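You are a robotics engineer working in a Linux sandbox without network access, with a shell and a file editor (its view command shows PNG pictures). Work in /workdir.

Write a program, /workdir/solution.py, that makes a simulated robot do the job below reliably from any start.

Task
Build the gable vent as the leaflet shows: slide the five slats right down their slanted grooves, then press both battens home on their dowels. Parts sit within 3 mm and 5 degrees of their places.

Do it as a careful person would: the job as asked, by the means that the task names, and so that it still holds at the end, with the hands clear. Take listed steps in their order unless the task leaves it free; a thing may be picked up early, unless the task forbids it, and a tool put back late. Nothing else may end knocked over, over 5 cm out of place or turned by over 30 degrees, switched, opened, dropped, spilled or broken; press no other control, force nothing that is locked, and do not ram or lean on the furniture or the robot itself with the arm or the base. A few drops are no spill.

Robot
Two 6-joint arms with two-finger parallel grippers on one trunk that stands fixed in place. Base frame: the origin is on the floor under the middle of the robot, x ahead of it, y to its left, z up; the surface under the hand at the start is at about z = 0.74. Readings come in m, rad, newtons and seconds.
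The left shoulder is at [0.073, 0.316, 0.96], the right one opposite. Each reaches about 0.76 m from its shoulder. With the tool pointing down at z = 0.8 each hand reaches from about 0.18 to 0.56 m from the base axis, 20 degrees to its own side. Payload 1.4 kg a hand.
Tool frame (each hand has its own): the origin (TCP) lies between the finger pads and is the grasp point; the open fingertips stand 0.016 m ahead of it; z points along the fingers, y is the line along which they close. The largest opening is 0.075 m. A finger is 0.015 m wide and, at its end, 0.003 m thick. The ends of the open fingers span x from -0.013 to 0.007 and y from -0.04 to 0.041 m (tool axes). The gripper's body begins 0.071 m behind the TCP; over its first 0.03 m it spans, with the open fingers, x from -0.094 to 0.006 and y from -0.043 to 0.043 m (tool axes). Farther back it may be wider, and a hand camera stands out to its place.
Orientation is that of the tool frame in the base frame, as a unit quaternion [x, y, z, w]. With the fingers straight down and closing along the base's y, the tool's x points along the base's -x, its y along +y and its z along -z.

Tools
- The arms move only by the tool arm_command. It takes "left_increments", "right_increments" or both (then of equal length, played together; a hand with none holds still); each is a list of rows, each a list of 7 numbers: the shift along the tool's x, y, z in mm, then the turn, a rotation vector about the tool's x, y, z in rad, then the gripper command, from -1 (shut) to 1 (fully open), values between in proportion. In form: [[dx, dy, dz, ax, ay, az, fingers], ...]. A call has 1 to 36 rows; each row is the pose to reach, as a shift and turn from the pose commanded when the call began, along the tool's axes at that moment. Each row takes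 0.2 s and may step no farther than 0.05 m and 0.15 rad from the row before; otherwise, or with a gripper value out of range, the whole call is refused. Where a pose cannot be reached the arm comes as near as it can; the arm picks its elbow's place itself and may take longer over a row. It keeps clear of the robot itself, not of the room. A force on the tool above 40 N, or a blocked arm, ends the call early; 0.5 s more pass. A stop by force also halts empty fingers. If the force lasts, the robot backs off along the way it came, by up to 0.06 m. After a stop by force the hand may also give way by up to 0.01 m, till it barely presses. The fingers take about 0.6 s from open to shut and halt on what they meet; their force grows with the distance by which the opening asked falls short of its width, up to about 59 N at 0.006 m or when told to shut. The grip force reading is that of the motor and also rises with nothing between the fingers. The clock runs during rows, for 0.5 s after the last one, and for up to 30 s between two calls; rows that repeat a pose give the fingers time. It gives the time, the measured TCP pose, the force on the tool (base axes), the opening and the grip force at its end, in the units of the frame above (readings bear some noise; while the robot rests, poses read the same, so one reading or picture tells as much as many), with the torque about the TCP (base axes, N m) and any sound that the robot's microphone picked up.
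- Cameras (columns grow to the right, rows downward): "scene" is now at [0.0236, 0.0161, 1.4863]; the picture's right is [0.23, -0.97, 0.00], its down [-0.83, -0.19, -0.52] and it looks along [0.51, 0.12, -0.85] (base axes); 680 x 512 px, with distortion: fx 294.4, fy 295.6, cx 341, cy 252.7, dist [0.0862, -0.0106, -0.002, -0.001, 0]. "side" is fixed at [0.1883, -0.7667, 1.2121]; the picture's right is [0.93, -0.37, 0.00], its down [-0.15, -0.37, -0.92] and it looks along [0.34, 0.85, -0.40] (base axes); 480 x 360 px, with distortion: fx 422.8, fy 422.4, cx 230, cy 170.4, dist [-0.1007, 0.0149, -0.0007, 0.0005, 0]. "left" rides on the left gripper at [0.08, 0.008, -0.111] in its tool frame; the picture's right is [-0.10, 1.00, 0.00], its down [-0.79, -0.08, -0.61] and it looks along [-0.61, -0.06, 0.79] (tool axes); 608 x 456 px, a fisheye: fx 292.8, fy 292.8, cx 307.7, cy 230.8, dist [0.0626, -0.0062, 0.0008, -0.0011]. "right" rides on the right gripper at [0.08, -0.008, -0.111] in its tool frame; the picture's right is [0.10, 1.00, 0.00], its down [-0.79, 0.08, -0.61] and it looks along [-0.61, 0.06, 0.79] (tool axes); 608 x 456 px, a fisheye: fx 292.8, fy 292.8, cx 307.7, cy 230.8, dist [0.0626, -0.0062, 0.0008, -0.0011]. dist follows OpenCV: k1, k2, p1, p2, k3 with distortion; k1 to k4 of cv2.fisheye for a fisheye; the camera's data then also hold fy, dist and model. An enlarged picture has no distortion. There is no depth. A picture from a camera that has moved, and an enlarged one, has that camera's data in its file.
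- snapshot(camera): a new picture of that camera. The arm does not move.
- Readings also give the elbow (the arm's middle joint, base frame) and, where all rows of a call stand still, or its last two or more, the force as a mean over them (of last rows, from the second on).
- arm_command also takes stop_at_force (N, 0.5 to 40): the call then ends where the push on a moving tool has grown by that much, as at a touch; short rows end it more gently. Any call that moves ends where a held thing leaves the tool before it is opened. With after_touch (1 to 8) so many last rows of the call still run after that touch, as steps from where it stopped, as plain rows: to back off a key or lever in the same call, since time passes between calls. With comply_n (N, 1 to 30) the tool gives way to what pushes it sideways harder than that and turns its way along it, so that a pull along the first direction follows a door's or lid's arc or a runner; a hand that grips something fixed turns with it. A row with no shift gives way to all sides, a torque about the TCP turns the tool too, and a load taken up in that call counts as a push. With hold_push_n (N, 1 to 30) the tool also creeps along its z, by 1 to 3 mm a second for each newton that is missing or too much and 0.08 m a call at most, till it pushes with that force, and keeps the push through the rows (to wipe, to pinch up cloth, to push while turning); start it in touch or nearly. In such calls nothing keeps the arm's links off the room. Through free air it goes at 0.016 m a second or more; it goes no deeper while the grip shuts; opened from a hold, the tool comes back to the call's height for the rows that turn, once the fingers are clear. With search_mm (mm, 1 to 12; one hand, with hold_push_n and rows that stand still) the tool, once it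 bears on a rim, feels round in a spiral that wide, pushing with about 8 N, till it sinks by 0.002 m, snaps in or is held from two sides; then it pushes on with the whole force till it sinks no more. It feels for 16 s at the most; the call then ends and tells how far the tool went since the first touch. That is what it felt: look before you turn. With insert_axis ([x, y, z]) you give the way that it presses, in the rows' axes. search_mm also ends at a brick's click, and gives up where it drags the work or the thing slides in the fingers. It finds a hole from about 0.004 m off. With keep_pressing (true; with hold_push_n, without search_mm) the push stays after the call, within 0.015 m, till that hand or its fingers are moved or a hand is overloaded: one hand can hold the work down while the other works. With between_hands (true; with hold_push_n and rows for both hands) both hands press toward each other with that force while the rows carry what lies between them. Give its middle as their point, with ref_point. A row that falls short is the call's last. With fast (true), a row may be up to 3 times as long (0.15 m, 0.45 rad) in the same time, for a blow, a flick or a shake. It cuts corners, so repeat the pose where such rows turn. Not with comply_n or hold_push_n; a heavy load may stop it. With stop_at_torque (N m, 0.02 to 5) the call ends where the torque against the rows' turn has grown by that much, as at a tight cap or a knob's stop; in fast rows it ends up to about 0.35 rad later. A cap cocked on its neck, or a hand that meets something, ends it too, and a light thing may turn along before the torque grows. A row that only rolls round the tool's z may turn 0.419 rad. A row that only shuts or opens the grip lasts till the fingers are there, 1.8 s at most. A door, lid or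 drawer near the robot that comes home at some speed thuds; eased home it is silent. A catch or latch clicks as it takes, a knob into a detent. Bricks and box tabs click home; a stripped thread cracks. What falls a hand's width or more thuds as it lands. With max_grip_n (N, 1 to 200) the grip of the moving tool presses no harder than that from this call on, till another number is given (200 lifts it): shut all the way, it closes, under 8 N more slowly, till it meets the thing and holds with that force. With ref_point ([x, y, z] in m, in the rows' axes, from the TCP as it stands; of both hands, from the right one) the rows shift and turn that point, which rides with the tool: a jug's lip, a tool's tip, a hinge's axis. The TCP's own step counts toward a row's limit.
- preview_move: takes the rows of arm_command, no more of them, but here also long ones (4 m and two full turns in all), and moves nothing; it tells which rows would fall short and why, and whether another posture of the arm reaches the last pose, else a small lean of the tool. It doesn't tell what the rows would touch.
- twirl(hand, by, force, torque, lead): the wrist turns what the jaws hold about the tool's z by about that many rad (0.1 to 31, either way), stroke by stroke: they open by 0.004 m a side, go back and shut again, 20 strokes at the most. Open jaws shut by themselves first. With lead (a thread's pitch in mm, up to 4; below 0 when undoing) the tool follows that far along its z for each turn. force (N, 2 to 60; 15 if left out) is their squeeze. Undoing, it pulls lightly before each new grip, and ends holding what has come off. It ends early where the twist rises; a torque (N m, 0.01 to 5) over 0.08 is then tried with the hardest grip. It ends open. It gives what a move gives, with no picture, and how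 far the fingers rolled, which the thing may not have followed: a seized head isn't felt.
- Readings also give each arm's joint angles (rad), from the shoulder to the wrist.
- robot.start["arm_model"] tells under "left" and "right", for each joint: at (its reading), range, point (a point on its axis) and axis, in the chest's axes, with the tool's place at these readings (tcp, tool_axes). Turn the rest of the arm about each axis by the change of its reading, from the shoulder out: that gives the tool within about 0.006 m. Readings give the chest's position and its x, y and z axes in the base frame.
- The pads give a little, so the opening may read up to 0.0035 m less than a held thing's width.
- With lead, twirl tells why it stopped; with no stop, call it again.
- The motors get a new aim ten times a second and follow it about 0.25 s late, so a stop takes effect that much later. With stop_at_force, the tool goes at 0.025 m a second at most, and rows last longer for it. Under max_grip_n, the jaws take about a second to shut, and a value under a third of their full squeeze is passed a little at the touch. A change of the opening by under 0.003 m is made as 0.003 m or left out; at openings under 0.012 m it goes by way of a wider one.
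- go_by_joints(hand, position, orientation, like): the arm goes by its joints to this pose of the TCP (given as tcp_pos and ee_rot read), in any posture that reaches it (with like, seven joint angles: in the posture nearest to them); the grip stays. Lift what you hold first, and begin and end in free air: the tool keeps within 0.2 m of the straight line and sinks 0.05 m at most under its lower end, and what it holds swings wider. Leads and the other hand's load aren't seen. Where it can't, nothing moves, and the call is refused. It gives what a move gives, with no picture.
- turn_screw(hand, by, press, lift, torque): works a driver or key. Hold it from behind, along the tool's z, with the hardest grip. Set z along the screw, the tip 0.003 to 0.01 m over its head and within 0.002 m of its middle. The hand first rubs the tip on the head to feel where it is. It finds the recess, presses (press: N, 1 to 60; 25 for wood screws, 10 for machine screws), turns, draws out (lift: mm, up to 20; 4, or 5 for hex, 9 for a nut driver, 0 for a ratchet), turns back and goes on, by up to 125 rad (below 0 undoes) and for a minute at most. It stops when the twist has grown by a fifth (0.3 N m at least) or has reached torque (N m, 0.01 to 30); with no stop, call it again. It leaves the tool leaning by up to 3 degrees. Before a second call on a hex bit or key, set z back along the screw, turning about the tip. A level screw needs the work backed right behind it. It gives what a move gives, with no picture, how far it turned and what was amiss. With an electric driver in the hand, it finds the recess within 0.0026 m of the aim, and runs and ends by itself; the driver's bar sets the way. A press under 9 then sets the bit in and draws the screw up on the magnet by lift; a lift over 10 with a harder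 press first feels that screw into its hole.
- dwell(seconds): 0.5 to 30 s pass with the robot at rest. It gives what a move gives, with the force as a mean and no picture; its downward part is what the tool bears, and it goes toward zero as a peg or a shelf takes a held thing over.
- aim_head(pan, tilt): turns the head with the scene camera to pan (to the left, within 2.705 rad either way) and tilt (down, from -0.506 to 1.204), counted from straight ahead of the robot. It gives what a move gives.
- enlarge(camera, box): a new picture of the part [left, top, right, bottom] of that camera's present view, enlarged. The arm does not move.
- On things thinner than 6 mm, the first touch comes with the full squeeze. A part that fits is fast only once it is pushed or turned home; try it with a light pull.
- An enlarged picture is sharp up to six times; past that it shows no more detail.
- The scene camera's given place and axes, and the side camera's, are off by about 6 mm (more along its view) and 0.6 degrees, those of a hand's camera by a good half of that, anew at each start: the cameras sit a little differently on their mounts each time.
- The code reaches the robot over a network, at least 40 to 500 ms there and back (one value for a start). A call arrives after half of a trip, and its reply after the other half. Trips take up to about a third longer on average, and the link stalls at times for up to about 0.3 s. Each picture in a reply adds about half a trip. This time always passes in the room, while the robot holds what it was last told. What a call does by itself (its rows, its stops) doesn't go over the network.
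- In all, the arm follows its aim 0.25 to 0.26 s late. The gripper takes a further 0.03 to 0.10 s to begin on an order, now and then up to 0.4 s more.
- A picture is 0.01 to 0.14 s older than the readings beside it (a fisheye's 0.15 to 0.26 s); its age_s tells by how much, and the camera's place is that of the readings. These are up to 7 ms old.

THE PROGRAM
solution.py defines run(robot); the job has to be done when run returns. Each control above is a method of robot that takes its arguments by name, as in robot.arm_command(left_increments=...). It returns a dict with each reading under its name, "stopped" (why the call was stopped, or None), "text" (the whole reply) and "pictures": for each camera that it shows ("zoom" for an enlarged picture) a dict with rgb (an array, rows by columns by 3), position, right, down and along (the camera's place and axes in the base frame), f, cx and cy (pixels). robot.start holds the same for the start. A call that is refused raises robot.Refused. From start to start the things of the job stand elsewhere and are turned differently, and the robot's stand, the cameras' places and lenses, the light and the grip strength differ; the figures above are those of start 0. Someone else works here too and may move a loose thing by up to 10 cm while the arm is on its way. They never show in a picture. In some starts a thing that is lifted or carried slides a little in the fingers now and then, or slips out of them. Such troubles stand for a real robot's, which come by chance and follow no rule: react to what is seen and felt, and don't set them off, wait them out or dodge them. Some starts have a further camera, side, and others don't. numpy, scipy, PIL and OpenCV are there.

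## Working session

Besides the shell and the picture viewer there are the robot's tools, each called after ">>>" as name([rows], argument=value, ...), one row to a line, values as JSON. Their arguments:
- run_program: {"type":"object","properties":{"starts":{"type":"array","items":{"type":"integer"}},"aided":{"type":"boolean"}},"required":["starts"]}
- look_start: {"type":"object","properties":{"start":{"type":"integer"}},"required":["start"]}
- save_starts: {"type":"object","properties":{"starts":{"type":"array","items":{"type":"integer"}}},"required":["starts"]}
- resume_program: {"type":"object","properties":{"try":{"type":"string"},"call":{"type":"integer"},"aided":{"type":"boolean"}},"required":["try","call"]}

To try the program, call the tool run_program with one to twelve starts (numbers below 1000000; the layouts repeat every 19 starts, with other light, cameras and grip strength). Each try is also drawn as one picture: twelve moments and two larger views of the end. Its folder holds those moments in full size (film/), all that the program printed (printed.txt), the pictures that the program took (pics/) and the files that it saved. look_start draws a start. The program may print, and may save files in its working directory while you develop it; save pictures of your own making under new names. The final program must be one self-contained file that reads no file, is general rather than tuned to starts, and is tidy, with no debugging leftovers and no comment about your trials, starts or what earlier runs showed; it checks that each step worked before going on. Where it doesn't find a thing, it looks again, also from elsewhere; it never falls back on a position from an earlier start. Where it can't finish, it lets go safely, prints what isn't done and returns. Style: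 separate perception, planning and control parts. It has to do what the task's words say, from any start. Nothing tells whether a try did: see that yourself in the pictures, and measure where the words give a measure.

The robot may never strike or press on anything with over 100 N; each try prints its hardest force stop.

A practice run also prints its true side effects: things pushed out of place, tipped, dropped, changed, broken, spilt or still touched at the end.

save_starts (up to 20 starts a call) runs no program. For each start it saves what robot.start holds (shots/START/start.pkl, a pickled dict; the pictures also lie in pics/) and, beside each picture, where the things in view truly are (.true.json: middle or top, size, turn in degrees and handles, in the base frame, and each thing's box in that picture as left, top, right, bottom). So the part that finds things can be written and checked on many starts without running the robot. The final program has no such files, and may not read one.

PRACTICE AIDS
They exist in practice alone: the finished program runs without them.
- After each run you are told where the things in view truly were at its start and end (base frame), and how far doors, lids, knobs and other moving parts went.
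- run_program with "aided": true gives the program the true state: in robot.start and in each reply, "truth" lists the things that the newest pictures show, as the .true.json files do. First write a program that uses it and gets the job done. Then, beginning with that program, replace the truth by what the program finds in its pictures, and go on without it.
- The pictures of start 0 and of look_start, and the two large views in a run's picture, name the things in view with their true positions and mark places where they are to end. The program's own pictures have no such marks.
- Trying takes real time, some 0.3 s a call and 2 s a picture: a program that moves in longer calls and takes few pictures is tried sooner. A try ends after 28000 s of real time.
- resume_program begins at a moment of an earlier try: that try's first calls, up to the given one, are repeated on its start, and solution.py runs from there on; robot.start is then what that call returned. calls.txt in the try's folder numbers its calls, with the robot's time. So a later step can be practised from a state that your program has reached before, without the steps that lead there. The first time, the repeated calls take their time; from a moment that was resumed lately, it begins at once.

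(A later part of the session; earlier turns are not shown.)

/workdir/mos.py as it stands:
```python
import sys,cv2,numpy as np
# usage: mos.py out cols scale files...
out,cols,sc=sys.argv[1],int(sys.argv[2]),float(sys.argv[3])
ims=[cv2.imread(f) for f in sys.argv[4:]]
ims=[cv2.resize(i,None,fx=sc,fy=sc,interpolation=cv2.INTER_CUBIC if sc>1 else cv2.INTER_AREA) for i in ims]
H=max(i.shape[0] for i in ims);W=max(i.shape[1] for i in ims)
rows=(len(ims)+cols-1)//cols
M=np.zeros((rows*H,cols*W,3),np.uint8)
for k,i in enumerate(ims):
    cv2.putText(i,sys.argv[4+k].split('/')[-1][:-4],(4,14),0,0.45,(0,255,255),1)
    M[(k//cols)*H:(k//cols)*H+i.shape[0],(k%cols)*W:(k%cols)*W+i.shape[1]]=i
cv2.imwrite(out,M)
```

```bash
cd /workdir && cat src/h_grips.py
```

```text
# =============================================================================
# Planning: how to hold the parts, and where the frame and the rack have to stand
# =============================================================================

EITHER_END = turn('z', np.array([0, np.pi]))
SLAT_GRIP_Z = SLAT_SIZE[2] / 2 - 4 * MM
BATTEN_GRIP_Z = 21 * MM - BATTEN_SIZE[2] / 2
WALL_GRIP_Z = -16 * MM
POISED, LET_GO = 100 * MM, np.arange(14, 44, 3) * MM   # heights of a slat over its seat, along the groove
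SLAT_RELEASE_OPENING = 18 * MM
SLAT_SLANT, BATTEN_SLANT = 4 * DEG, 9 * DEG
FINGER_ROOM = 26 * MM


def holds(offsets, height, leans):
    """Tool poses in the axes of a part that lies along x and is taken from above, and how awkward each one is."""
    pairs = list(itertools.product(np.array(offsets) * MM, np.array(leans) * DEG))
    return (np.array([shift(offset, 0, height) @ turn('y', lean) @ FINGERS_DOWN for offset, lean in pairs]),
            np.array([abs(offset) / 0.1 + abs(lean) / (60 * DEG) for offset, lean in pairs]))


SLAT_HOLDS = holds((0, -30, 30), SLAT_GRIP_Z, (0, -10, 10, -20))
BATTEN_HOLDS = holds((0, -30, 30, -60, 60), BATTEN_GRIP_Z, (0, -12, 12, -24, 24))
WALL_HOLDS = holds((0, -40, 40, -80, 80), WALL_GRIP_Z, (0, -20, 20))
RAILS = [shift(y=side * (FRAME_SIZE[1] - WALL) / 2) for side in (-1, 1)]
STILES = [shift(side * (FRAME_SIZE[0] - WALL) / 2) @ turn('z', 90 * DEG) for side in (-1, 1)]


def strain(arm, tools):
    """How hard tool poses are for an arm: 0 where it has room to spare, infinite where it can't take them."""
    room = arm.room_at(tools)
    return np.where(room < 0.13, np.inf, 4 * np.maximum(0.35 - room, 0))


def cheapest(tools, costs):
    best = np.unravel_index(np.argmin(costs), costs.shape)
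    return tools[best], costs[best]


def release_height(groove, hold):
    """How far over its seat a slat has to be let go for the gripper to stay clear of the frame."""
    points = skin_of(tuple(gripper_solids(SLAT_RELEASE_OPENING)), 5 * MM)
    walls = [(np.eye(4), solid) for solid in FRAME.solids]
    return next((height for height in LET_GO
                 if nearest(apply(slat_seat(groove) @ shift(z=height) @ hold, points), walls) > 4 * MM), LET_GO[-1])


def footprint(body, over=0.0):
    """Points that cover in plan what of a body stands higher than `over` on the bench."""
    points = apply(body.pose, skin_of(tuple(body.shape.solids), 30 * MM))
    points = points[points[:, 2] > BENCH_Z + over]
    return points[np.unique(np.round(points[:, :2] / (8 * MM)), axis=0, return_index=True)[1]]


def outline_gaps(frames, points):
    """For each frame pose, the distance in plan from the frame to the nearest of the points."""
    gaps = np.full(len(frames), np.inf)
    for point in points:
        local = np.einsum('nji,nj->ni', frames[:, :2, :2], point[:2] - frames[:, :2, 3])
        gaps = np.minimum(gaps, (np.abs(local) - FRAME_SIZE[:2] / 2).max(1))
    return gaps


class Planner:
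    """Chooses holds, and places for the frame and the rack, so that every step is within the arms' reach."""

    OUT_OF_REACH = 2.5      # the cost of a batten that needs a further move of the frame
    MOVE = 0.6              # the cost of one move of the frame
    LIFTS = ((40 * MM, 0.0), (110 * MM, 0.7), (0.0, 0.4))

    def __init__(self, space):
        self.space, self.bench, self.rig = space, space.bench, space.rig

    @staticmethod
    def fitting(arm, seats, heights, usual, fresh):
        """The cost of bringing a part to each seat: seats x holds x the part's two ways round.
        Unless a fresh part is meant, the hold that the arm has on its load is the only one."""
        tools, costs = usual if fresh or arm.load is None else (inverse(arm.load.local)[None], np.zeros(1))
        ways = [seats[:, None, None] @ (shift(z=height) @ EITHER_END @ tools[:, None]) for height in heights]
        return np.max([strain(arm, way) for way in ways], 0) + costs[:, None]

    def slat_fitting(self, frames, groove):
        return self.fitting(self.rig.left, frames @ slat_seat(groove), (LET_GO[2], POISED), SLAT_HOLDS, False)

    def batten_fitting(self, frames, stile, fresh=False):
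        return self.fitting(self.rig.right, frames @ batten_seat(stile), (0, 40 * MM), BATTEN_HOLDS, fresh)

    @staticmethod
    def taking(arm, place, usual, slant):
        """The ways to take a resting part with each usual hold, and their costs.
        The fingers may come in askew by `slant`: the part rights itself as they shut."""
        slants, pivot = np.repeat([0, -slant, slant], 2), shift(z=usual[0][0, 2, 3])
        tools = (pivot @ turn('x', slants) @ np.tile(EITHER_END, (3, 1, 1)) @ inverse(pivot))[:, None] @ usual[0]
        costs = np.maximum(strain(arm, place @ tools), strain(arm, shift(z=25 * MM) @ place @ tools))
        return tools, costs + 3.5 * np.abs(slants)[:, None]

    def slat_hold(self, place, groove):
        """The best hold on a slat that stands in the rack, and its cost."""
        tools, costs = self.taking(self.rig.left, place, SLAT_HOLDS, SLAT_SLANT)
        return cheapest(tools, costs + self.slat_fitting(self.bench.frame.pose[None], groove)[0].min(1))

    def batten_hold(self, batten, stile):
        tools, costs = self.taking(self.rig.right, batten.pose, BATTEN_HOLDS, BATTEN_SLANT)
        return cheapest(tools, costs + self.batten_fitting(self.bench.frame.pose[None], stile)[0].min(1))

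    def _pulls(self, frames):
        """For each pull of the rack toward the robot: the pose of its farthest slat, and which frame poses allow it."""
        rack, slats = self.bench.rack.pose, self.bench.riders(self.bench.rack)
        outline = apply(inverse(rack), np.vstack([footprint(body) for body in (self.bench.rack, *slats)]))
        allowed = np.ones(len(frames), bool)
        least_gap = np.minimum(12 * MM, outline_gaps(frames, apply(rack, outline)))
        for pull in np.arange(0, 131, 10) * MM:
            moved = rack @ shift(y=-pull)
            if pull:
                on_bench_yet = apply(moved, (0, outline[:, 1].min(), 0))[0] > self.bench.front - 35 * MM
                allowed = allowed & on_bench_yet & (outline_gaps(frames, apply(moved, outline)) >= least_gap)
            yield pull, moved @ slats[-1].local, allowed

    def rack_pull(self, groove):
        """How far the rack should come toward the robot, along its length, for its slats to be within reach."""
        costs = {pull: self.slat_hold(place, groove)[1] + 0.4 * (pull > 0) + 4 * pull
                 for pull, place, allowed in self._pulls(self.bench.frame.pose[None]) if allowed[0]}
        return min(costs, key=costs.get)

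    def rack_handle(self, distance):
        """The slat by which the rack is best slid that far, and the hold on it."""
        arm, slid = self.rig.left, self.bench.rack.pose @ shift(y=distance)
        options = []
        for slat in self.bench.riders(self.bench.rack):
            tools, costs = self.taking(arm, slat.pose, SLAT_HOLDS, SLAT_SLANT)
            costs = np.maximum(costs, strain(arm, slid @ slat.local @ tools)) + 2 * SLAT_HOLDS[1]
            options.append((slat, *cheapest(tools, costs)))
        return min(options, key=lambda option: option[2] + abs(option[0].local[1, 3]))[:2]

    def slat_supply(self, frames):
        """For each frame pose, the cost of getting at the farthest slat in the rack."""
        cost = np.full(len(frames), np.inf)
        for _, place, allowed in self._pulls(frames):
            taking = (self.taking(self.rig.left, place, SLAT_HOLDS, SLAT_SLANT)[1] + SLAT_HOLDS[1]).min()
            cost = np.where(allowed, np.minimum(cost, taking), cost)
            if taking == 0:
                break
        return cost

    def batten_costs(self, frames, stiles):
        """What it costs to take a batten and put it on a stile: a list of (batten, stile, cost for each frame pose).
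        The other batten's cost on the other stile is included."""
        arm, costs = self.rig.right, {}
        battens = [batten for batten in self.bench.battens if batten.base is not self.bench.frame]
        sides = [(x * MM, side * BATTEN_SIZE[1] / 2, 0) for x in (-30, 0, 30) for side in (-1, 1)]
        for batten, stile in itertools.product(battens, stiles):
            if batten is arm.load:
                costs[batten, stile] = self.batten_fitting(frames, stile).min((1, 2))
                continue
            taking = self.taking(arm, batten.pose, BATTEN_HOLDS, BATTEN_SLANT)[1].min(0)
            cost = (self.batten_fitting(frames, stile, fresh=True).min(2) + taking).min(1)
            costs[batten, stile] = np.where(outline_gaps(frames, apply(batten.pose, sides)) > FINGER_ROOM, cost, np.inf)
        return [(batten, stile, cost + sum(np.minimum(later, self.OUT_OF_REACH) for (b, s), later in costs.items()
                                           if b is not batten and s != stile))
                for (batten, stile), cost in costs.items() if arm.load in (None, batten)]

    def next_batten(self, stiles):
        """The batten to fit next, and its stile. Taking the nearer one first makes room for the frame."""
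        frame = self.bench.frame.pose
        return min(self.batten_costs(frame[None], stiles), key=lambda c: c[2][0] + 3 * apart(c[0].pose, frame)[0])[:2]

    def service(self, frames, grooves, stiles):
        """The cost of the remaining work for each frame pose; infinite where not even its next part can be done."""
        battens = np.min([cost for *_, cost in self.batten_costs(frames, stiles)], 0) / 2
        if not grooves:
            return battens
        slats = np.max([self.slat_fitting(frames, groove).min((1, 2)) for groove in {grooves[0], grooves[-1]}], 0)
        if self.rig.left.load is None and self.bench.riders(self.bench.rack):
            slats = slats + self.slat_supply(frames)
        return slats + np.minimum(battens, self.OUT_OF_REACH)

    def _gaps(self, frames, over=0.0):
        """For each frame pose, the room to spare beside the things that stand higher than `over` on the bench."""
        others = [body for body in self.bench.bodies() if not body.rides_on(self.bench.frame) and not self.bench.is_held(body)]
        return outline_gaps(frames, [point for body in others for point in footprint(body, over)])

    def _depths(self, frames):
        """How far each frame pose reaches toward the robot and away from it."""
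        half = np.abs(frames[:, 0, :2]) @ FRAME_SIZE[:2] / 2
        return frames[:, 0, 3] - half, frames[:, 0, 3] + half

    def _spots(self):
        """Poses at which the frame can be put down, and how tight each one is."""
        xs, ys, yaws = np.arange(0.38, 0.61, 0.02), np.arange(-0.2, 0.17, 0.01), np.arange(-180, 180, 10) * DEG
        spots = np.array([flat(x, y, FRAME_TOP, yaw) for x, y, yaw in itertools.product(xs, ys, yaws)])
        near, far = self._depths(spots)
        spots = spots[(near > self.bench.front + 8 * MM) & (far < self.space.far_limit())]
        gaps = self._gaps(spots)
        return spots[gaps > 10 * MM], 25 * np.maximum(30 * MM - gaps[gaps > 10 * MM], 0)

    def _way(self, arm, hold, goal, lift):
        """Frame poses from its place to the goal if it can be taken there at that height, else None."""
        start = flat(*self.bench.frame.pose[:2, 3], FRAME_TOP + lift, yaw_of(self.bench.frame.pose))
        shares = np.linspace(0, 1, 13)
        turned = wrap(yaw_of(goal) - yaw_of(start))
        near_limit, far_limit = self.bench.front * (lift == 0), self.space.far_limit() + 10 * MM
        for angle, inward, sideways in itertools.product((turned, turned - np.sign(turned) * 2 * np.pi),
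                                                         (0, 0.04, 0.08), (0, -0.03, 0.03)):
            way = start @ turn('z', angle * shares)
            way[:, :2, 3] += np.outer(shares, (goal - start)[:2, 3]) + np.outer(np.abs(np.sin(np.pi * shares)) ** 0.7, (-inward, sideways))
            near, far = self._depths(way)
            if near.min() > min(near_limit, near[0] - MM) and far.max() < far_limit and arm.room_at(way @ hold).min() > 0.1:
                gaps = self._gaps(way, max(lift - 22 * MM, 0))
                if gaps.min() >= min(15 * MM, gaps[0] - 2 * MM, gaps[-1] - 2 * MM):
                    return list(way)
        return None

    def frame_move(self, arms, grooves, stiles, thrifty=True):
        """The next move of the frame as (arm, hold, poses), or None where it is best left as it stands."""
        here, loaded = self.bench.frame.pose, len(grooves) < GROOVES
        staying = self.service(here[None], grooves, stiles)[0]
        if staying < self.MOVE or ((loaded or not thrifty) and np.isfinite(staying)):
            return None
        spots, tightness = self._spots()
        walls = RAILS if loaded else RAILS + STILES
        choices = [(arm, wall @ end @ tool, self.MOVE + cost) for arm in arms for wall in walls for end in EITHER_END
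                   for tool, cost in zip(*WALL_HOLDS)]
        strains = np.array([strain(arm, spots @ hold) + tightness for arm, hold, _ in choices]) / 2
        prices = np.array([cost for *_, cost in choices])[:, None]
        to_go = serving = self.service(spots, grooves, stiles)
        for _ in range(2):
            to_go = np.minimum(to_go, (strains + prices + (strains + to_go).min(1, keepdims=True, initial=np.inf)).min(0) + 0.3)
        turns = np.abs(wrap(np.arctan2(spots[:, 1, 0], spots[:, 0, 0]) - yaw_of(here)))
        to_go = np.where(turns < 25 * DEG, serving, to_go)
        costs = to_go + strains + prices + np.linalg.norm((spots - here)[:, :2, 3], axis=1) + (1.0 if loaded else 0.05) * turns
        costs = costs + np.array([strain(arm, here @ hold) / 2 for arm, hold, _ in choices])[:, None]
        best, least = None, staying
        for index in np.argsort(costs, axis=None)[:400]:
            (arm, hold, _), goal, cost = choices[index // len(spots)], spots[index % len(spots)], costs.flat[index]
            for lift, extra in self.LIFTS[2:] if loaded else self.LIFTS:
                way = self._way(arm, hold, goal, lift) if cost + extra < least else None
                if way is not None:
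                    best, least = (arm, hold, way), cost + extra
        note('frame move', staying, least, best and [best[0].side, best[1], best[2][-1]])
        return best
```

```bash
cd /workdir && cat src/i_skills.py src/j_job.py src/zdev.py; cat show.sh brief.sh
```

```text
# =============================================================================
# Control: taking, carrying and fitting the parts
# =============================================================================

IN_HAND = (3 * MM, 0.5 * MM, 3 * MM, 0.7 * DEG, 2 * DEG, 0.4 * DEG)
SLID = (8 * MM, 0.5 * MM, 6 * MM, 0.7 * DEG, 5 * DEG, 0.4 * DEG)
IN_SLOT = (2 * MM, 1.5 * MM, 0, 3 * DEG, 0, 0.4 * DEG)
IN_GROOVE = (1 * MM, 0.7 * MM, 8 * MM, 1 * DEG, 2.5 * DEG, 0.3 * DEG)
ON_DOWELS = (1.5 * MM, 1.5 * MM, 4 * MM, 2 * DEG, 1.5 * DEG, 0.5 * DEG)


def ends(part, seat, half_length):
    """Where the two ends of a part lie from their places in a seat, in the seat's axes."""
    offsets = np.array([(half_length, 0, 0), (-half_length, 0, 0)])
    local = inverse(seat) @ part.pose
    return apply(local, offsets * np.sign(local[0, 0])) - offsets


def slat_entry(side, outward, height, roll, across=-2.2 * MM):
    """A slat's pose in its seat's axes, given by the lower corner of the end that goes in first."""
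    return (shift(side * outward, across, height) @ turn('y', side * roll)
            @ shift(-side * SLAT_SIZE[0] / 2, 0, SLAT_SIZE[2] / 2))


class Skills:
    """The single steps of the job. Each one checks its result and raises Setback if that isn't right."""

    def __init__(self, rig, bench, space):
        self.rig, self.bench, self.space = rig, bench, space

    def go(self, arm, target):
        path = self.space.route(arm, target)
        if path is None:
            self.step_aside(self.rig.other(arm))
            path = self.space.route(arm, target)
        if path is None:
            raise Setback(f'the {arm.side} arm finds no free way')
        arm.travel(path)

    def step_aside(self, arm):
        path = self.space.route(arm, self.space.aside(arm))
        if path is not None and apart(arm.pose, self.space.aside(arm))[0] > 0.03:
            arm.travel(path)

    def withdraw(self, arm):
        """Draws a hand that is down among the parts back along its fingers."""
        depth = THINGS_TOP + 30 * MM - arm.pose[2, 3]
        if depth > 0:
            arm.glide(self.space.above(arm, arm.pose @ shift(z=-min(depth, 40 * MM)), max(depth - 30 * MM, 0)))

    def look_from(self, arm, spot, toward, distance=0.27, keep_clear=(), landmarks=()):
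        """Takes a hand camera to where it sees a spot well."""
        for target in itertools.islice(self.space.viewpoints(arm, spot, toward, distance, keep_clear, landmarks), 6):
            path = self.space.route(arm, target)
            if path is not None:
                return arm.travel(path)
        raise Setback(f'the {arm.side} camera finds no place to look from')

    def observe(self, worker, tools, spot, toward, landmarks):
        """Brings a hand to the first of the tool poses at which it is to work, and the other one's camera to watch."""
        observer = self.rig.other(worker)
        self.go(worker, tools[0])
        keep_clear = [(estimate.pose, solid) for tool in tools for estimate, solid in worker.solids(worker.calibration.joints(tool))]
        self.look_from(observer, spot, toward, keep_clear=keep_clear, landmarks=landmarks)
        self.bench.inspect(self.rig.arms, self.bench.frame, [(worker.load, SLID)] if worker.load else [])

    def reach_for(self, arm, part, hold, opening, loose=()):
        """Puts the open fingers round a resting part."""
        root = part.base or part
        arm.opening = opening
        self.go(arm, self.space.above(arm, part.pose @ hold, 60 * MM))
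        self.bench.inspect([arm], root, [(root, NUDGED)])
        arm.glide(part.pose @ hold @ shift(z=-30 * MM), part.pose @ hold @ shift(z=-6 * MM))
        self.bench.inspect([arm], root, loose)
        arm.settle(part.pose @ hold, within=1.8 * MM)

    def grip(self, arm, width):
        arm.close()
        if not width - 8 * MM < arm.gap < width + 3 * MM or arm.gap < 4 * MM:
            arm.open(width + 24 * MM)
            raise Setback(f'the {arm.side} hand missed its grip')

    def take(self, arm, part, hold, size, rise, loose=()):
        """Takes a slat or a batten and lifts it."""
        self.reach_for(arm, part, hold, size[1] + 22 * MM, loose)
        self.grip(arm, size[1])
        tool = inverse(part.pose) @ arm.pose
        end = EITHER_END[int(tool[1, 1] < 0)]
        x, _, z = apply(end, tool[:3, 3])
        fingers = (end @ tool)[:3, 2]
        self.bench.take_up(arm, part, end @ shift(x, 0, z) @ turn('y', np.arctan2(-fingers[0], -fingers[2])) @ FINGERS_DOWN)
        lifted = shift(z=30 * MM) @ arm.pose
        arm.glide(lifted, self.space.above(arm, lifted, rise - 30 * MM))
        arm.check_load()

    def slide_rack(self, slat, hold, distance):
        """Slides the rack along its length by a slat that stands in it. Returns how far it has gone."""
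        arm, rack = self.rig.left, self.bench.rack
        self.reach_for(arm, slat, hold, SLAT_SIZE[1] + 22 * MM, [(slat, IN_SLOT)])
        self.grip(arm, SLAT_SIZE[1])
        start, grip = rack.pose, inverse(rack.pose) @ arm.pose
        goal = start @ shift(y=distance) @ grip
        arm.glide(goal, pace=0.25)
        arm.settle(goal, within=4 * MM, tries=2)
        rack.local = start @ shift(y=(inverse(start) @ arm.pose)[1, 3] - grip[1, 3])
        arm.open(SLAT_SIZE[1] + 22 * MM)
        self.withdraw(arm)
        self.bench.inspect([arm], rack, [(rack, on_bench(6 * MM, 2 * DEG))], again=False)
        return (inverse(start) @ rack.pose)[1, 3]

    def move_frame(self, arm, hold, way):
        """Takes the frame by a wall and lifts or slides it along the given poses."""
        frame = self.bench.frame
        self.step_aside(self.rig.other(arm))
        self.reach_for(arm, frame, hold, WALL + 18 * MM)
        self.grip(arm, WALL)
        rest = arm.lead
        self.bench.take_up(arm, frame, inverse(frame.pose) @ arm.pose)
        try:
            if way[0][2, 3] > FRAME_TOP:
                arm.glide(way[0] @ hold, pace=0.25)
                arm.settle(way[0] @ hold, within=4 * MM, tries=3)
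            arm.glide(*(place @ hold for place in way[1:]), pace=0.4)
            arm.settle(way[-1] @ hold, within=4 * MM, tries=2)
            note('carried', frame); truths('frame')
        finally:
            down = flat(*frame.pose[:2, 3], FRAME_TOP, yaw_of(frame.pose))
            arm.glide(down @ hold, pace=0.2, lead=rest)
            self.bench.put_down(arm, None, flat(*frame.pose[:2, 3], FRAME_TOP, yaw_of(frame.pose)))
            arm.open(WALL + 18 * MM)
        self.withdraw(arm)
        self.bench.inspect([arm], frame, [(frame, on_bench(8 * MM, 3 * DEG))], again=False)

    def align(self, worker, seat, pose_in_seat, within):
        """Brings the held part to a pose in a seat of the frame, by sight of both hand cameras."""
        part, frame = worker.load, self.bench.frame
        for _ in range(4):
            worker.settle(frame.pose @ seat @ pose_in_seat @ inverse(part.local), within)
            self.bench.inspect(self.rig.arms, frame, [(part, IN_HAND)])
            miss = ends(part, frame.pose @ seat @ pose_in_seat, 0.12)
            note('align', (miss / MM).ravel())
            if np.abs(miss * (1, 1, 0.6)).max() < 1.4 * within:
                return

    def insert_slat(self, groove, end):
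        """Slides the held slat down its grooves. One end goes in first and shows the other its way."""
        arm, frame, seat = self.rig.left, self.bench.frame, slat_seat(groove)
        slat = arm.load

        def tool(in_seat):
            return frame.pose @ seat @ in_seat @ end @ inverse(slat.local)

        release = release_height(groove, end @ inverse(slat.local))
        side = np.sign(apply(inverse(frame.pose), self.rig.right.model.base)[0])
        mouths = apply(frame.pose @ seat, [(x, 4 * MM, 50 * MM) for x in (-0.11, 0.11)])
        self.observe(arm, [tool(shift(z=height)) for height in (POISED + 25 * MM, release)], mouths.mean(0),
                     frame.pose[:3, :3] @ (0.5 * side, 0.45, 1), mouths)
        self.align(arm, seat, slat_entry(side, 110.5 * MM, 58 * MM, 5 * DEG) @ end, 1.1 * MM)
        arm.glide(*(tool(slat_entry(side, *step)) for step in (
            (110.5 * MM, 36 * MM, 5 * DEG), (116 * MM, 36 * MM, 5 * DEG),
            (115.5 * MM, 30 * MM, 2 * DEG), (114 * MM, 18 * MM, 0, 0))), pace=0.12)
        self.bench.inspect(self.rig.arms, frame, [(slat, IN_HAND)])
        places = ends(slat, frame.pose @ seat, SLAT_SIZE[0] / 2)
        note('entered', (places / MM).ravel())
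        if np.any(np.abs(places) > np.array([7, 5, 64]) * MM):
            arm.glide(tool(shift(z=POISED + 10 * MM)), pace=0.25)
            raise Setback('the slat did not find its grooves')
        arm.glide(tool(shift(z=release)), pace=0.2)
        self.bench.put_down(arm, frame, seat)
        arm.open(SLAT_RELEASE_OPENING)
        arm.glide(arm.pose @ shift(z=-60 * MM))

    def slat_depths(self, slat, groove):
        """How far the ends of a slat stand over their seat."""
        frame = self.bench.frame
        self.bench.inspect(self.rig.arms, frame, [(slat, IN_GROOVE)])
        return ends(slat, frame.pose @ slat_seat(groove), SLAT_SIZE[0] / 2)[:, 2]

    def place_batten(self, stile, end):
        """Sets the held batten on its dowels and presses it down."""
        arm, frame, seat = self.rig.right, self.bench.frame, batten_seat(stile)
        batten = arm.load

        def tool(height):
            return frame.pose @ seat @ shift(z=height) @ end @ inverse(batten.local)

        holes = apply(frame.pose @ seat, [(x, 0, 30 * MM) for x in (-DOWEL_Y, DOWEL_Y)])
        outward = unit((self.rig.left.model.base - holes.mean(0)) * (1, 1, 0))
        self.observe(arm, [tool(45 * MM), tool(0)], holes.mean(0), 0.6 * outward + AXES[2], holes)
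        self.align(arm, seat, shift(z=DOWEL_HEIGHT + 5 * MM) @ end, 0.8 * MM)
        rest, snaps = arm.lead, self.rig.snaps
        arm.glide(tool(-10 * MM), pace=0.1)
        self.bench.inspect(self.rig.arms, frame, [(batten, IN_HAND)])
        places = ends(batten, frame.pose @ seat, DOWEL_Y)
        note('entered', (places / MM).ravel()); truths('batten')
        if places[:, 2].max() > DOWEL_HEIGHT - 4 * MM:
            arm.glide(tool(30 * MM), pace=0.25, lead=rest)
            raise Setback('the batten did not find its dowels')
        for force in (20, 28, 35):
            if self.rig.snaps == snaps:
                arm.press(-force * AXES[2], rest)
        arm.follow([arm.joints], lead=rest)
        self.bench.put_down(arm, frame, seat)
        arm.open(BATTEN_SIZE[1] + 16 * MM)
        self.withdraw(arm)

    def batten_heights(self, batten, stile):
        frame = self.bench.frame
        self.bench.inspect(self.rig.arms, frame, [(batten, ON_DOWELS)])
        return ends(batten, frame.pose @ batten_seat(stile), DOWEL_Y)[:, 2]


# =============================================================================
# The job
# =============================================================================

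class Job:
    """Keeps track of what is left to do and picks the next step from the state of things."""

    SETBACKS = 14

    def __init__(self, robot):
        self.rig = Rig(robot)
        self.bench = Bench(self.rig)
        self.space = Space(self.bench)
        self.planner = Planner(self.space)
        self.skills = Skills(self.rig, self.bench, self.space)
        self.grooves = list(reversed(range(GROOVES)))   # the empty ones, in the leaflet's order
        self.stiles = [-1, 1]
        self.rack_shift = 0.0

    def prepare(self):
        for arm in self.rig.arms:
            arm.travel([arm.calibration.joints(self.space.aside(arm))])
        self.bench.aim_head()
        self.bench.measure_front()
        self.bench.survey()
        note('front', self.bench.front, self.bench.found); truths('frame', 'rack', 'batten')

    def calibrate(self):
        """Lets each hand camera see the parts from a few places, which shows how its arm truly stands."""
        bench = self.bench
        for arm, things in ((self.rig.left, [bench.frame, bench.rack]), (self.rig.right, [bench.frame, bench.battens[0]])):
            for thing in things:
                self.skills.look_from(arm, thing.pose[:3, 3], unit(arm.model.base - thing.pose[:3, 3]) * 0.7 + AXES[2], 0.33)
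                bench.find(thing, bench.look([arm]).pictures, 0.13)

    def step(self):
        free = [arm for arm in self.rig.arms if arm.load is None]
        move = self.planner.frame_move(free, self.grooves, self.stiles, thrifty=self.rack_shift == 0 and len(free) == 2)
        if move is not None:
            self.skills.move_frame(*move)
            note('frame', self.bench.frame); truths('frame')
        elif self.grooves:
            self.fit_slat(self.grooves[0]) if self.rig.left.load else self.fetch_slat(self.grooves[0])
        else:
            batten, stile = self.planner.next_batten(self.stiles)
            self.fit_batten(stile) if self.rig.right.load else self.fetch_batten(batten, stile)

    def fetch_slat(self, groove):
        slats = self.bench.riders(self.bench.rack)
        if len(slats) == 1 and self.rack_shift < -25 * MM:
            distance = -self.rack_shift
        else:
            distance = -self.planner.rack_pull(groove)
        if distance:
            handle, hold = self.planner.rack_handle(distance)
            self.rack_shift += self.skills.slide_rack(handle, hold, distance)
            note('rack', distance, self.rack_shift, self.bench.rack); truths('rack')
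            return
        hold, cost = self.planner.slat_hold(slats[-1].pose, groove)
        note('take slat', cost, md(to_vector(hold)))
        self.skills.take(self.rig.left, slats[-1], hold, SLAT_SIZE, 95 * MM, [(slats[-1], IN_SLOT)])

    def fit_slat(self, groove):
        slat = self.rig.left.load
        end, _ = cheapest(EITHER_END, self.planner.slat_fitting(self.bench.frame.pose[None], groove)[0, 0])
        self.skills.insert_slat(groove, end)
        self.grooves.remove(groove)
        note('seated', groove, self.skills.slat_depths(slat, groove) / MM); seated(groove)

    def fetch_batten(self, batten, stile):
        hold, cost = self.planner.batten_hold(batten, stile)
        note('take batten', cost, md(to_vector(hold)))
        self.skills.take(self.rig.right, batten, hold, BATTEN_SIZE, 100 * MM)

    def fit_batten(self, stile):
        batten = self.rig.right.load
        end, _ = cheapest(EITHER_END, self.planner.batten_fitting(self.bench.frame.pose[None], stile)[0, 0])
        self.skills.place_batten(stile, end)
        self.stiles.remove(stile)
        note('pressed', stile, self.skills.batten_heights(batten, stile) / MM); truths('batten')

    def recover(self):
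        for arm in self.rig.arms:
            self.skills.withdraw(arm)

    def do(self):
        self.prepare()
        self.calibrate()
        setbacks = 0
        while self.stiles and setbacks < 4:
            try:
                self.step()
            except Setback as setback:
                note('SETBACK', setback)
                setbacks += 1
                self.recover()
        for arm in self.rig.arms:
            self.skills.step_aside(arm)


def run(robot):
    Job(robot).do()

# ---- development only
import pickle,time as _time
_f=open('out.txt','w');_n=[0];_B=[None];_T=[{}]
np.set_printoptions(precision=1,suppress=True,linewidth=200,sign=' ')
def _name(b):
    B=_B[0]
    if b is B.frame: return 'frame'
    if b is B.rack: return 'rack'
    if b in B.slats: return 'slat%d'%B.slats.index(b)
    if b in B.battens: return 'batten%d'%B.battens.index(b)
    return 'est'
def md(v): return np.r_[v[:3]*1000,v[3:]/DEG]
def _fmt(a):
    if isinstance(a,Body): return _name(a)+'@'+_fmt(a.pose)
    if isinstance(a,np.ndarray) and a.shape==(4,4): return '(%.0f,%.0f,%.0f|%.1f)'%(*(a[:3,3]*1000),yaw_of(a)/DEG)
    if isinstance(a,(float,np.floating)): return '%.3g'%a
    if isinstance(a,(list,tuple)): return '['+' '.join(map(_fmt,a))+']'
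    return str(a)
def note(*a): _f.write('#%d '%_n[0]+' '.join(map(_fmt,a))+'\n');_f.flush()
def overlay(scene,pic,S=1.5):
    im=cv2.resize(np.clip(pic.rgb[...,::-1],0,255).astype('u1'),None,fx=S,fy=S,interpolation=cv2.INTER_CUBIC)
    for o in scene.outlines(None,[pic]):
        o.measure(2)
        for p,a in zip(o.pixels,o.agreement()):
            cv2.circle(im,tuple((((p+.5)*S-.5)*16).astype(int)),12,(0,255,0) if a>.5 else (255,0,255),-1,cv2.LINE_AA,4)
    return im
def watch(scene,arms,placed,estimates):
    B=_B[0]
    s=' '.join('%s:%s'%(_name(e),'/'.join('%.2f(%d)'%scene.support(B.riders(e),[p]) for p in scene.pictures)) for e in estimates if B.riders(e))
    note('look',*['%s%s%s'%(a.side[0],'' if a in placed else '?',md(to_vector(inverse(a.hand.prior)@a.pose))) for a in arms],s)
    ims=[overlay(scene,p) for p in scene.pictures];H=min(i.shape[0] for i in ims)
    cv2.imwrite('look%03d.jpg'%_n[0],np.hstack([i[:H] for i in ims]),[cv2.IMWRITE_JPEG_QUALITY,88])
_call=Rig.call
def _logged(self,control,**k):
    r=_call(self,control,**k);_n[0]+=1
    if 'truth' in r: _T[0]=r['truth']
    heard=[l for l in r['text'].split('\n') if 'heard' in l or 'short' in l]
    if control=='preview_move' and not heard: return r
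    if r.get('stopped') or heard: note('  !',control,r.get('stopped'),*heard)
    if 'hold_push_n' in k: note('  press',r['text'].split('time_s')[0][:600].replace('\n',' '),r['right_ft_force'],r['left_ft_force'])
    return r
Rig.call=_logged
_init=Bench.__init__
def _init2(self,rig): _B[0]=self;_init(self,rig)
Bench.__init__=_init2
def truths(*names):
    for t in _T[0]:
        if any(n in t['name'] for n in names): note('   truth',t['name'],str(t['centre']),t['yaw'],t['tilt'])
def seated(k):
    fr=[t for t in _T[0] if t['name']=='vent frame']
    if not fr: return
    F=flat(*fr[0]['centre'][:2],FRAME_TOP,fr[0]['yaw']*DEG)@slat_seat(k)
    c=[(apply(inverse(F),t['centre'])*1000,t['tilt']) for t in _T[0] if t['name']=='cedar slat']
    if c: note('   truth seat',*min(c,key=lambda x:np.linalg.norm(x[0])))
_recover=Job.recover
def _recover2(self,*a,**k):
    r=self.rig.robot;self.rig.robot=None;w=self.bench.wide_view;self.bench.wide_view=None
    class P(pickle._Pickler):
        def persistent_id(s,o): return ('cls',o.__name__) if isinstance(o,type) and o.__name__ in globals() and globals()[o.__name__] is o and o.__module__==Job.__module__ else None
    try: P(open('state%03d.pkl'%_n[0],'wb'),2).dump(self)
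    except Exception as e: note('pickle failed',e)
    self.rig.robot=r;self.bench.wide_view=w
    return _recover(self,*a,**k)
Job.recover=_recover2
#!/bin/bash
# show.sh run [from call] [width]: condensed log
f=$(ls -d /workdir/runs/$1* | tail -1)/out.txt
grep -v -E "^#[0-9]+ (look|    glide|align)|preview_move" $f | awk -v n=${2:-0} '{c=substr($1,2)+0; if(c>=n)print}' | cut -c1-${3:-150} | head -${4:-60}
#!/bin/bash
# brief.sh run prefix: only the unusual lines of every start
for d in /workdir/runs/$1*; do echo "== $(basename $d) previews refused: $(grep -c preview_move $d/out.txt)"; grep -E "SETBACK|  ! arm|pressed|^#[0-9]+ (press|frame frame|rack |LOST|push)|Traceback" $d/out.txt | grep -v "None heard: snap" | cut -c1-${2:-140} | head -${3:-14}; done
```

```bash
cd /workdir && ls runs | tail -8 && ./show.sh 020_start3 200 170 90; ls runs/020_start3 | head -80 | tr '\n' ' '
```

```text
017_start3
017_start6
018_start6
019_start6
020_start12
020_start14
020_start3
020_start7
#209 entered [  1.5   2.   57.7   1.5   2.1  57.8]
#214 seated 1 [ 1.4  2.3]
#214    truth seat [-1.4 -0.7  0.9] 45
#227 rack 0.0948 0.00188 rack@(502,384,787|-112.3)
#227    truth slat rack [0.501, 0.385, 0.757] -113 0
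#227 take slat 0.167 [   0.     0.    31.  -179.3    0.    15.7]
#256 entered [ 0.7 -0.5 55.9  0.7  0.5 55.9]
#261 seated 0 [ 1.1  1.7]
#261    truth seat [-0.1 -0.6  0.7] 45
#261 take batten 0.7 [-30.   0.  13.   0. 156.   0.]
#291 entered [ 1.   0.5  7.   1.   1.7  9.2]
#291    truth cedar batten [0.416, 0.132, 0.818] -59 0
#291    truth cedar batten [0.495, -0.277, 0.748] -92 0
#292   ! arm_command None heard: snap
#292 press [ -0.  -0. -20.] [  1.6   1.8  16.6] [-19.   2.  -5.] 31
#298 pressed -1 [ 1.2  3.1]
#298    truth cedar batten [0.416, 0.132, 0.812] -59 0
#298    truth cedar batten [0.495, -0.277, 0.748] -92 0
#298 take batten 0.4 [   0.    0.   13.    0.  156.    0.]
#329 entered [  0.7   1.6   9.2   0.7   3.7  12.2]
#329    truth cedar batten [0.416, 0.132, 0.812] -59 0
#329    truth cedar batten [0.539, -0.074, 0.822] -59 1
#330 SETBACK the batten did not find its dowels
#352 entered [ 0.9  1.3  8.9  1.  -0.1 16.9]
#352    truth cedar batten [0.416, 0.132, 0.812] -59 0
#352    truth cedar batten [0.54, -0.076, 0.824] -58 1
#353 SETBACK the batten did not find its dowels
#378 entered [ 1.4 -0.  12.5  1.4  0.4 16.9]
#378    truth cedar batten [0.416, 0.132, 0.812] -59 0
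#378    truth cedar batten [0.541, -0.076, 0.825] -59 1
#379 SETBACK the batten did not find its dowels
#401 entered [  1.3   1.4   8.6   1.5   0.1  16.5]
#401    truth cedar batten [0.416, 0.132, 0.812] -59 0
#401    truth cedar batten [0.54, -0.076, 0.824] -58 1
#402 SETBACK the batten did not find its dowels
calls.txt film film.png look011.jpg look014.jpg look017.jpg look020.jpg look025.jpg look027.jpg look039.jpg look042.jpg look044.jpg look054.jpg look057.jpg look059.jpg look073.jpg look079.jpg look084.jpg look087.jpg look092.jpg look103.jpg look105.jpg look115.jpg look121.jpg look126.jpg look129.jpg look134.jpg look140.jpg look142.jpg look152.jpg look156.jpg look162.jpg look168.jpg look171.jpg look176.jpg look180.jpg look182.jpg look194.jpg look200.jpg look206.jpg look209.jpg look214.jpg look218.jpg look220.jpg look227.jpg look230.jpg look232.jpg look242.jpg look245.jpg look250.jpg look253.jpg look256.jpg look261.jpg look268.jpg look270.jpg look282.jpg look288.jpg look291.jpg look298.jpg look301.jpg look303.jpg look314.jpg look320.jpg look326.jpg look329.jpg look337.jpg look343.jpg look349.jpg look352.jpg look360.jpg look365.jpg look371.jpg look375.jpg look378.jpg look386.jpg look392.jpg look398.jpg look401.jpg out.txt pics 
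```

View /workdir/start0/pics/000_scene.png

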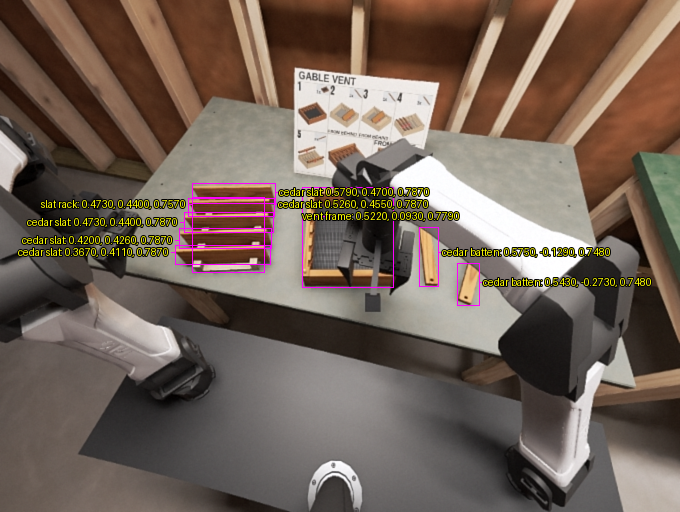

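```bash
cd /workdir && grep -E "^#(3[0-9][0-9]) " runs/020_start3/out.txt | grep -v preview | cut -c1-190 | sed -n 1,75p; python3 mos.py v/a.png 1 0.8 runs/020_start3/look326.jpg runs/020_start3/look329.jpg
```

```text
#301 look r[-0.5  0.9 -1.2 -0.3  0.   0.1] batten0:0.86(23) frame:0.92(92)
#302     glide r 5 [ 3.5 -0.3 -3.  -0.4  0.2 -0. ] [-1.9 -0.2 -0.4] room 1.13
#303 look r[-0.6  0.1 -0.1  0.1 -0.3  0.1] batten0:0.83(24) frame:0.78(67)
#304     glide r 1 [ 1.9  0.1  1.8 -0.  -0.3 -0.2] [-0.9 -0.4  0.6] room 1.14
#305     glide r 1 [-2.2  0.2 -0.4  0.1 -0.2  0.3] [-1.1 -0.2 -1. ] room 1.16
#306     glide r 1 [-1.3  0.  -0.2 -0.  -0.1 -0.2] [ 1.8  1.   0.4] room 1.16
#308     glide r 8 [ 3.6  0.3  3.5  0.1  0.6 -0.1] [-0.2  0.5 -1.9] room 1.02
#314 look l[-0.   1.9  0.4 -0.3  0.  -0.2] r[ 0.5 -0.9 -0.8  0.   0.3  0.1] batten0:0.90(33)/0.88(19) frame:0.88(169)/0.84(135)
#315     glide r 2 [ 3.1 -1.4  1.3  0.4  0.4  0.2] [ 1.8  0.   0. ] room 0.67
#316     glide r 1 [-3.   0.8 -1.5 -0.4 -0.1 -0.2] [-2.4 -0.4 -0.6] room 0.64
#317     glide r 1 [ 0.7 -0.3  1.   0.1 -0.  -0.1] [ 1.7  0.1 -1. ] room 0.67
#318     glide r 1 [-0.5  0.2 -0.7 -0.2 -0.2 -0.2] [ 1.6  0.1 -0.3] room 0.67
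#320 look l[ 0.3  0.1  1.   0.  -0.3  0. ] r[-0.   2.1  0.3  0.2  0.1  0. ] batten0:0.91(33)/0.91(19) frame:0.87(146)/0.80(141)
#320 align [-0.2  3.6  0.9 -0.2  2.8  0.2]
#321     glide r 1 [ 0.4 -0.5 -0.6  0.  -0.2  0.3] [-3.1 -1.6 -1.5] room 0.67
#322     glide r 1 [-1.3 -0.3 -0.3  0.  -0.  -0.2] [-2.8 -0.5 -0.8] room 0.65
#323     glide r 1 [ 1.2  0.2  0.5 -0.   0.1 -0.2] [ 2.1  1.6 -0.1] room 0.66
#324     glide r 1 [ 1.4  0.6  0.7  0.1  0.2  0.2] [ 0.7  0.3 -0.8] room 0.66
#326 look l[ 0.1  0.1  0.1 -0.1 -0.1 -0. ] r[-0.2 -0.1 -0.5 -0.   0.  -0. ] batten0:0.92(33)/0.91(19) frame:0.87(146)/0.79(140)
#326 align [-0.9  0.2 -1.1 -0.9  0.9 -0.1]
#327     glide r 2 [ -8.8   1.3 -17.   -0.1  -0.5   0.5] [-1.   0.1  6.1] room 0.69
#329 look l[ 0.2 -0.   0.2 -0.1 -0.1  0. ] r[-0.5  1.  -1.3 -0.  -0.1 -0. ] batten0:0.90(33)/0.87(22) frame:0.89(128)/0.76(139)
#329 entered [  0.7   1.6   9.2   0.7   3.7  12.2]
#329    truth cedar batten [0.416, 0.132, 0.812] -59 0
#329    truth cedar batten [0.539, -0.074, 0.822] -59 1
#330     glide r 2 [-1.   0.6  0.4 -0.4 -0.1  0.4] [-0.7 -0.1 -0.9] room 0.67
#330 SETBACK the batten did not find its dowels
#331     glide r 1 [-3.1 -0.4 -1.8  0.1 -0.6 -0.1] [ 2.7  2.7 -0.6] room 0.67
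#337 look l[-0.3  1.   0.1 -0.2  0.  -0.2] r[ 0.2 -1.4  0.1 -0.1  0.4  0.2] batten0:0.89(32)/0.85(22) frame:0.88(169)/0.82(134)
#338     glide r 2 [ 0.5  0.3 -0.7  0.   0.2  0. ] [ 0.   0.6  0.7] room 0.70
#339     glide r 1 [ 2.1 -0.4  1.5 -0.   0.4  0.1] [-1.9 -1.8 -0.3] room 0.70
#340     glide r 1 [-1.4  0.9 -0.4 -0.2 -0.  -0.2] [ 0.3 -0.5 -1.2] room 0.70
#341     glide r 1 [-1.  -0.8  0.8  0.2 -0.4  0.1] [ 2.5  0.4 -0.7] room 0.71
#343 look l[ 0.   0.2  0.8  0.  -0.2  0. ] r[-0.1  1.7 -0.3  0.2  0.  -0. ] batten0:0.93(33)/0.89(22) frame:0.87(146)/0.79(140)
#343 align [ 1.1  1.6  0.4  1.1  1.8 -1. ]
#344     glide r 1 [-1.7  0.3 -0.6  0.1 -0.2  0. ] [-0.1  0.2  0.3] room 0.70
#345     glide r 1 [ 2.7 -0.8  0.9  0.   0.6  0.2] [-1.7 -0.8 -0.7] room 0.70
#346     glide r 1 [-0.2  1.8  0.6 -0.2  0.1 -0.3] [-0.6 -0.8 -1.5] room 0.70
#347     glide r 1 [ 0.2 -1.  -0.7 -0.1 -0.1  0.2] [ 2.  0. -1.] room 0.71
#349 look l[ 0.5 -0.1  0.5 -0.  -0.2  0.1] r[-0.3  1.3 -0.   0.1  0.  -0.1] batten0:0.92(33)/0.89(22) frame:0.89(158)/0.80(140)
#349 align [-0.2  0.5  0.7 -0.2  0.8  0.7]
#350     glide r 3 [-10.    0.9 -17.6  -0.   -0.7   0.1] [-1.3 -0.4  9.3] room 0.74
#352 look l[ 0.   0.  -0.1 -0.   0.1 -0. ] r[-0.6 -0.  -2.1 -0.1 -0.   0. ] batten0:0.91(33)/0.87(22) frame:0.86(140)/0.76(140)
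#352 entered [ 0.9  1.3  8.9  1.  -0.1 16.9]
#352    truth cedar batten [0.416, 0.132, 0.812] -59 0
#352    truth cedar batten [0.54, -0.076, 0.824] -58 1
#353     glide r 2 [-1.1 -0.3  0.1  0.1 -0.3 -0.2] [-0.1  0.5 -1.3] room 0.77
#353 SETBACK the batten did not find its dowels
#354     glide r 1 [-1.9  0.1  0.4 -0.  -0.3  0.1] [ 2.2  1.4 -1. ] room 0.77
#360 look l[ 0.9  0.9  0.7 -0.3  0.1 -0. ] r[-0.5 -1.5  0.4 -0.   0.3  0. ] batten0:0.90(32)/0.89(22) frame:0.88(169)/0.81(142)
#361     glide r 2 [-2.1  1.8 -1.4 -0.5  0.1 -0. ] [-0.7  0.6  0.1] room 0.78
#362     glide r 1 [ 1.7 -0.   1.6  0.1  0.2  0.1] [ 0.2  1.5 -1.1] room 0.80
#363     glide r 1 [-0.   0.3  0.1 -0.  -0.1 -0.1] [ 0.2  0.5 -1.4] room 0.80
#365 look l[-0.1  0.2  0.8  0.  -0.2 -0.1] r[-0.1  1.3 -0.3  0.1  0.2  0.1] batten0:0.93(33)/0.90(22) frame:0.87(146)/0.76(139)
#365 align [-0.4  2.1  0.  -0.4  2.2  0.2]
#366     glide r 1 [ 0.9  0.2 -0.1  0.1  0.2  0.1] [-1.4 -0.6 -0.2] room 0.80
#367     glide r 1 [-0.4 -0.2  1.   0.1 -0.3  0.2] [ 0.9  0.3 -0.5] room 0.80
#368     glide r 1 [-0.1 -1.  -0.9  0.   0.2 -0.2] [-1.5 -0.4 -1.1] room 0.79
#369     glide r 1 [-1.   0.3 -0.8 -0.1 -0.1 -0.2] [ 1.6  0.6  0.7] room 0.79
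#371 look l[ 0.2  0.   0.4  0.1 -0.3  0. ] r[-0.2  0.5 -0.4  0.2  0.1 -0.1] batten0:0.92(33)/0.90(22) frame:0.86(158)/0.76(140)
#371 align [ 0.   1.2  1.8  0.   0.4  1.5]
#372     glide r 1 [ 0.2 -0.5 -0.8  0.1  0.   0.2] [ 0.5  0.2 -0.7] room 0.80
#373     glide r 1 [-0.3  0.1 -0.   0.1 -0.1  0.1] [-0.2 -0.1  0.1] room 0.80
#375 look l[ 0.1 -0.2 -0.1 -0.   0.   0. ] r[ 0.   0.4 -0.1  0.  -0.1 -0.1] batten0:0.92(33)/0.91(22) frame:0.88(153)/0.77(141)
#375 align [ 0.6  0.4  0.5  0.6  0.7  0. ]
#376     glide r 2 [-11.7   0.1 -19.1   0.2  -0.7   0.1] [-1.4 -1.   9.3] room 0.82
#378 look l[ 0.2  0.  -0.3  0.   0.   0.1] r[-1.   0.2 -1.8 -0.2 -0.  -0. ] batten0:0.91(33)/0.84(21) frame:0.88(145)/0.78(132)
#378 entered [ 1.4 -0.  12.5  1.4  0.4 16.9]
#378    truth cedar batten [0.416, 0.132, 0.812] -59 0
#378    truth cedar batten [0.541, -0.076, 0.825] -59 1
#379     glide r 2 [ 1.7 -0.4  1.7 -0.2 -0.  -0. ] [ 0.5  0.4 -0.5] room 0.84
#379 SETBACK the batten did not find its dowels
#380     glide r 1 [-3.5  0.  -1.4 -0.  -0.4 -0. ] [ 2.   0.9 -1. ] room 0.84
#386 look l[ 1.2  0.6  2.  -0.5 -0.3 -0.2] r[-1.3 -1.1  0.   0.1  0.3 -0. ] batten0:0.91(36)/0.86(21) frame:0.87(157)/0.80(141)
#387     glide r 2 [-0.1  1.  -0.6 -0.1  0.3 -0.2] [ 0.  -0.1  0. ] room 0.85
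```

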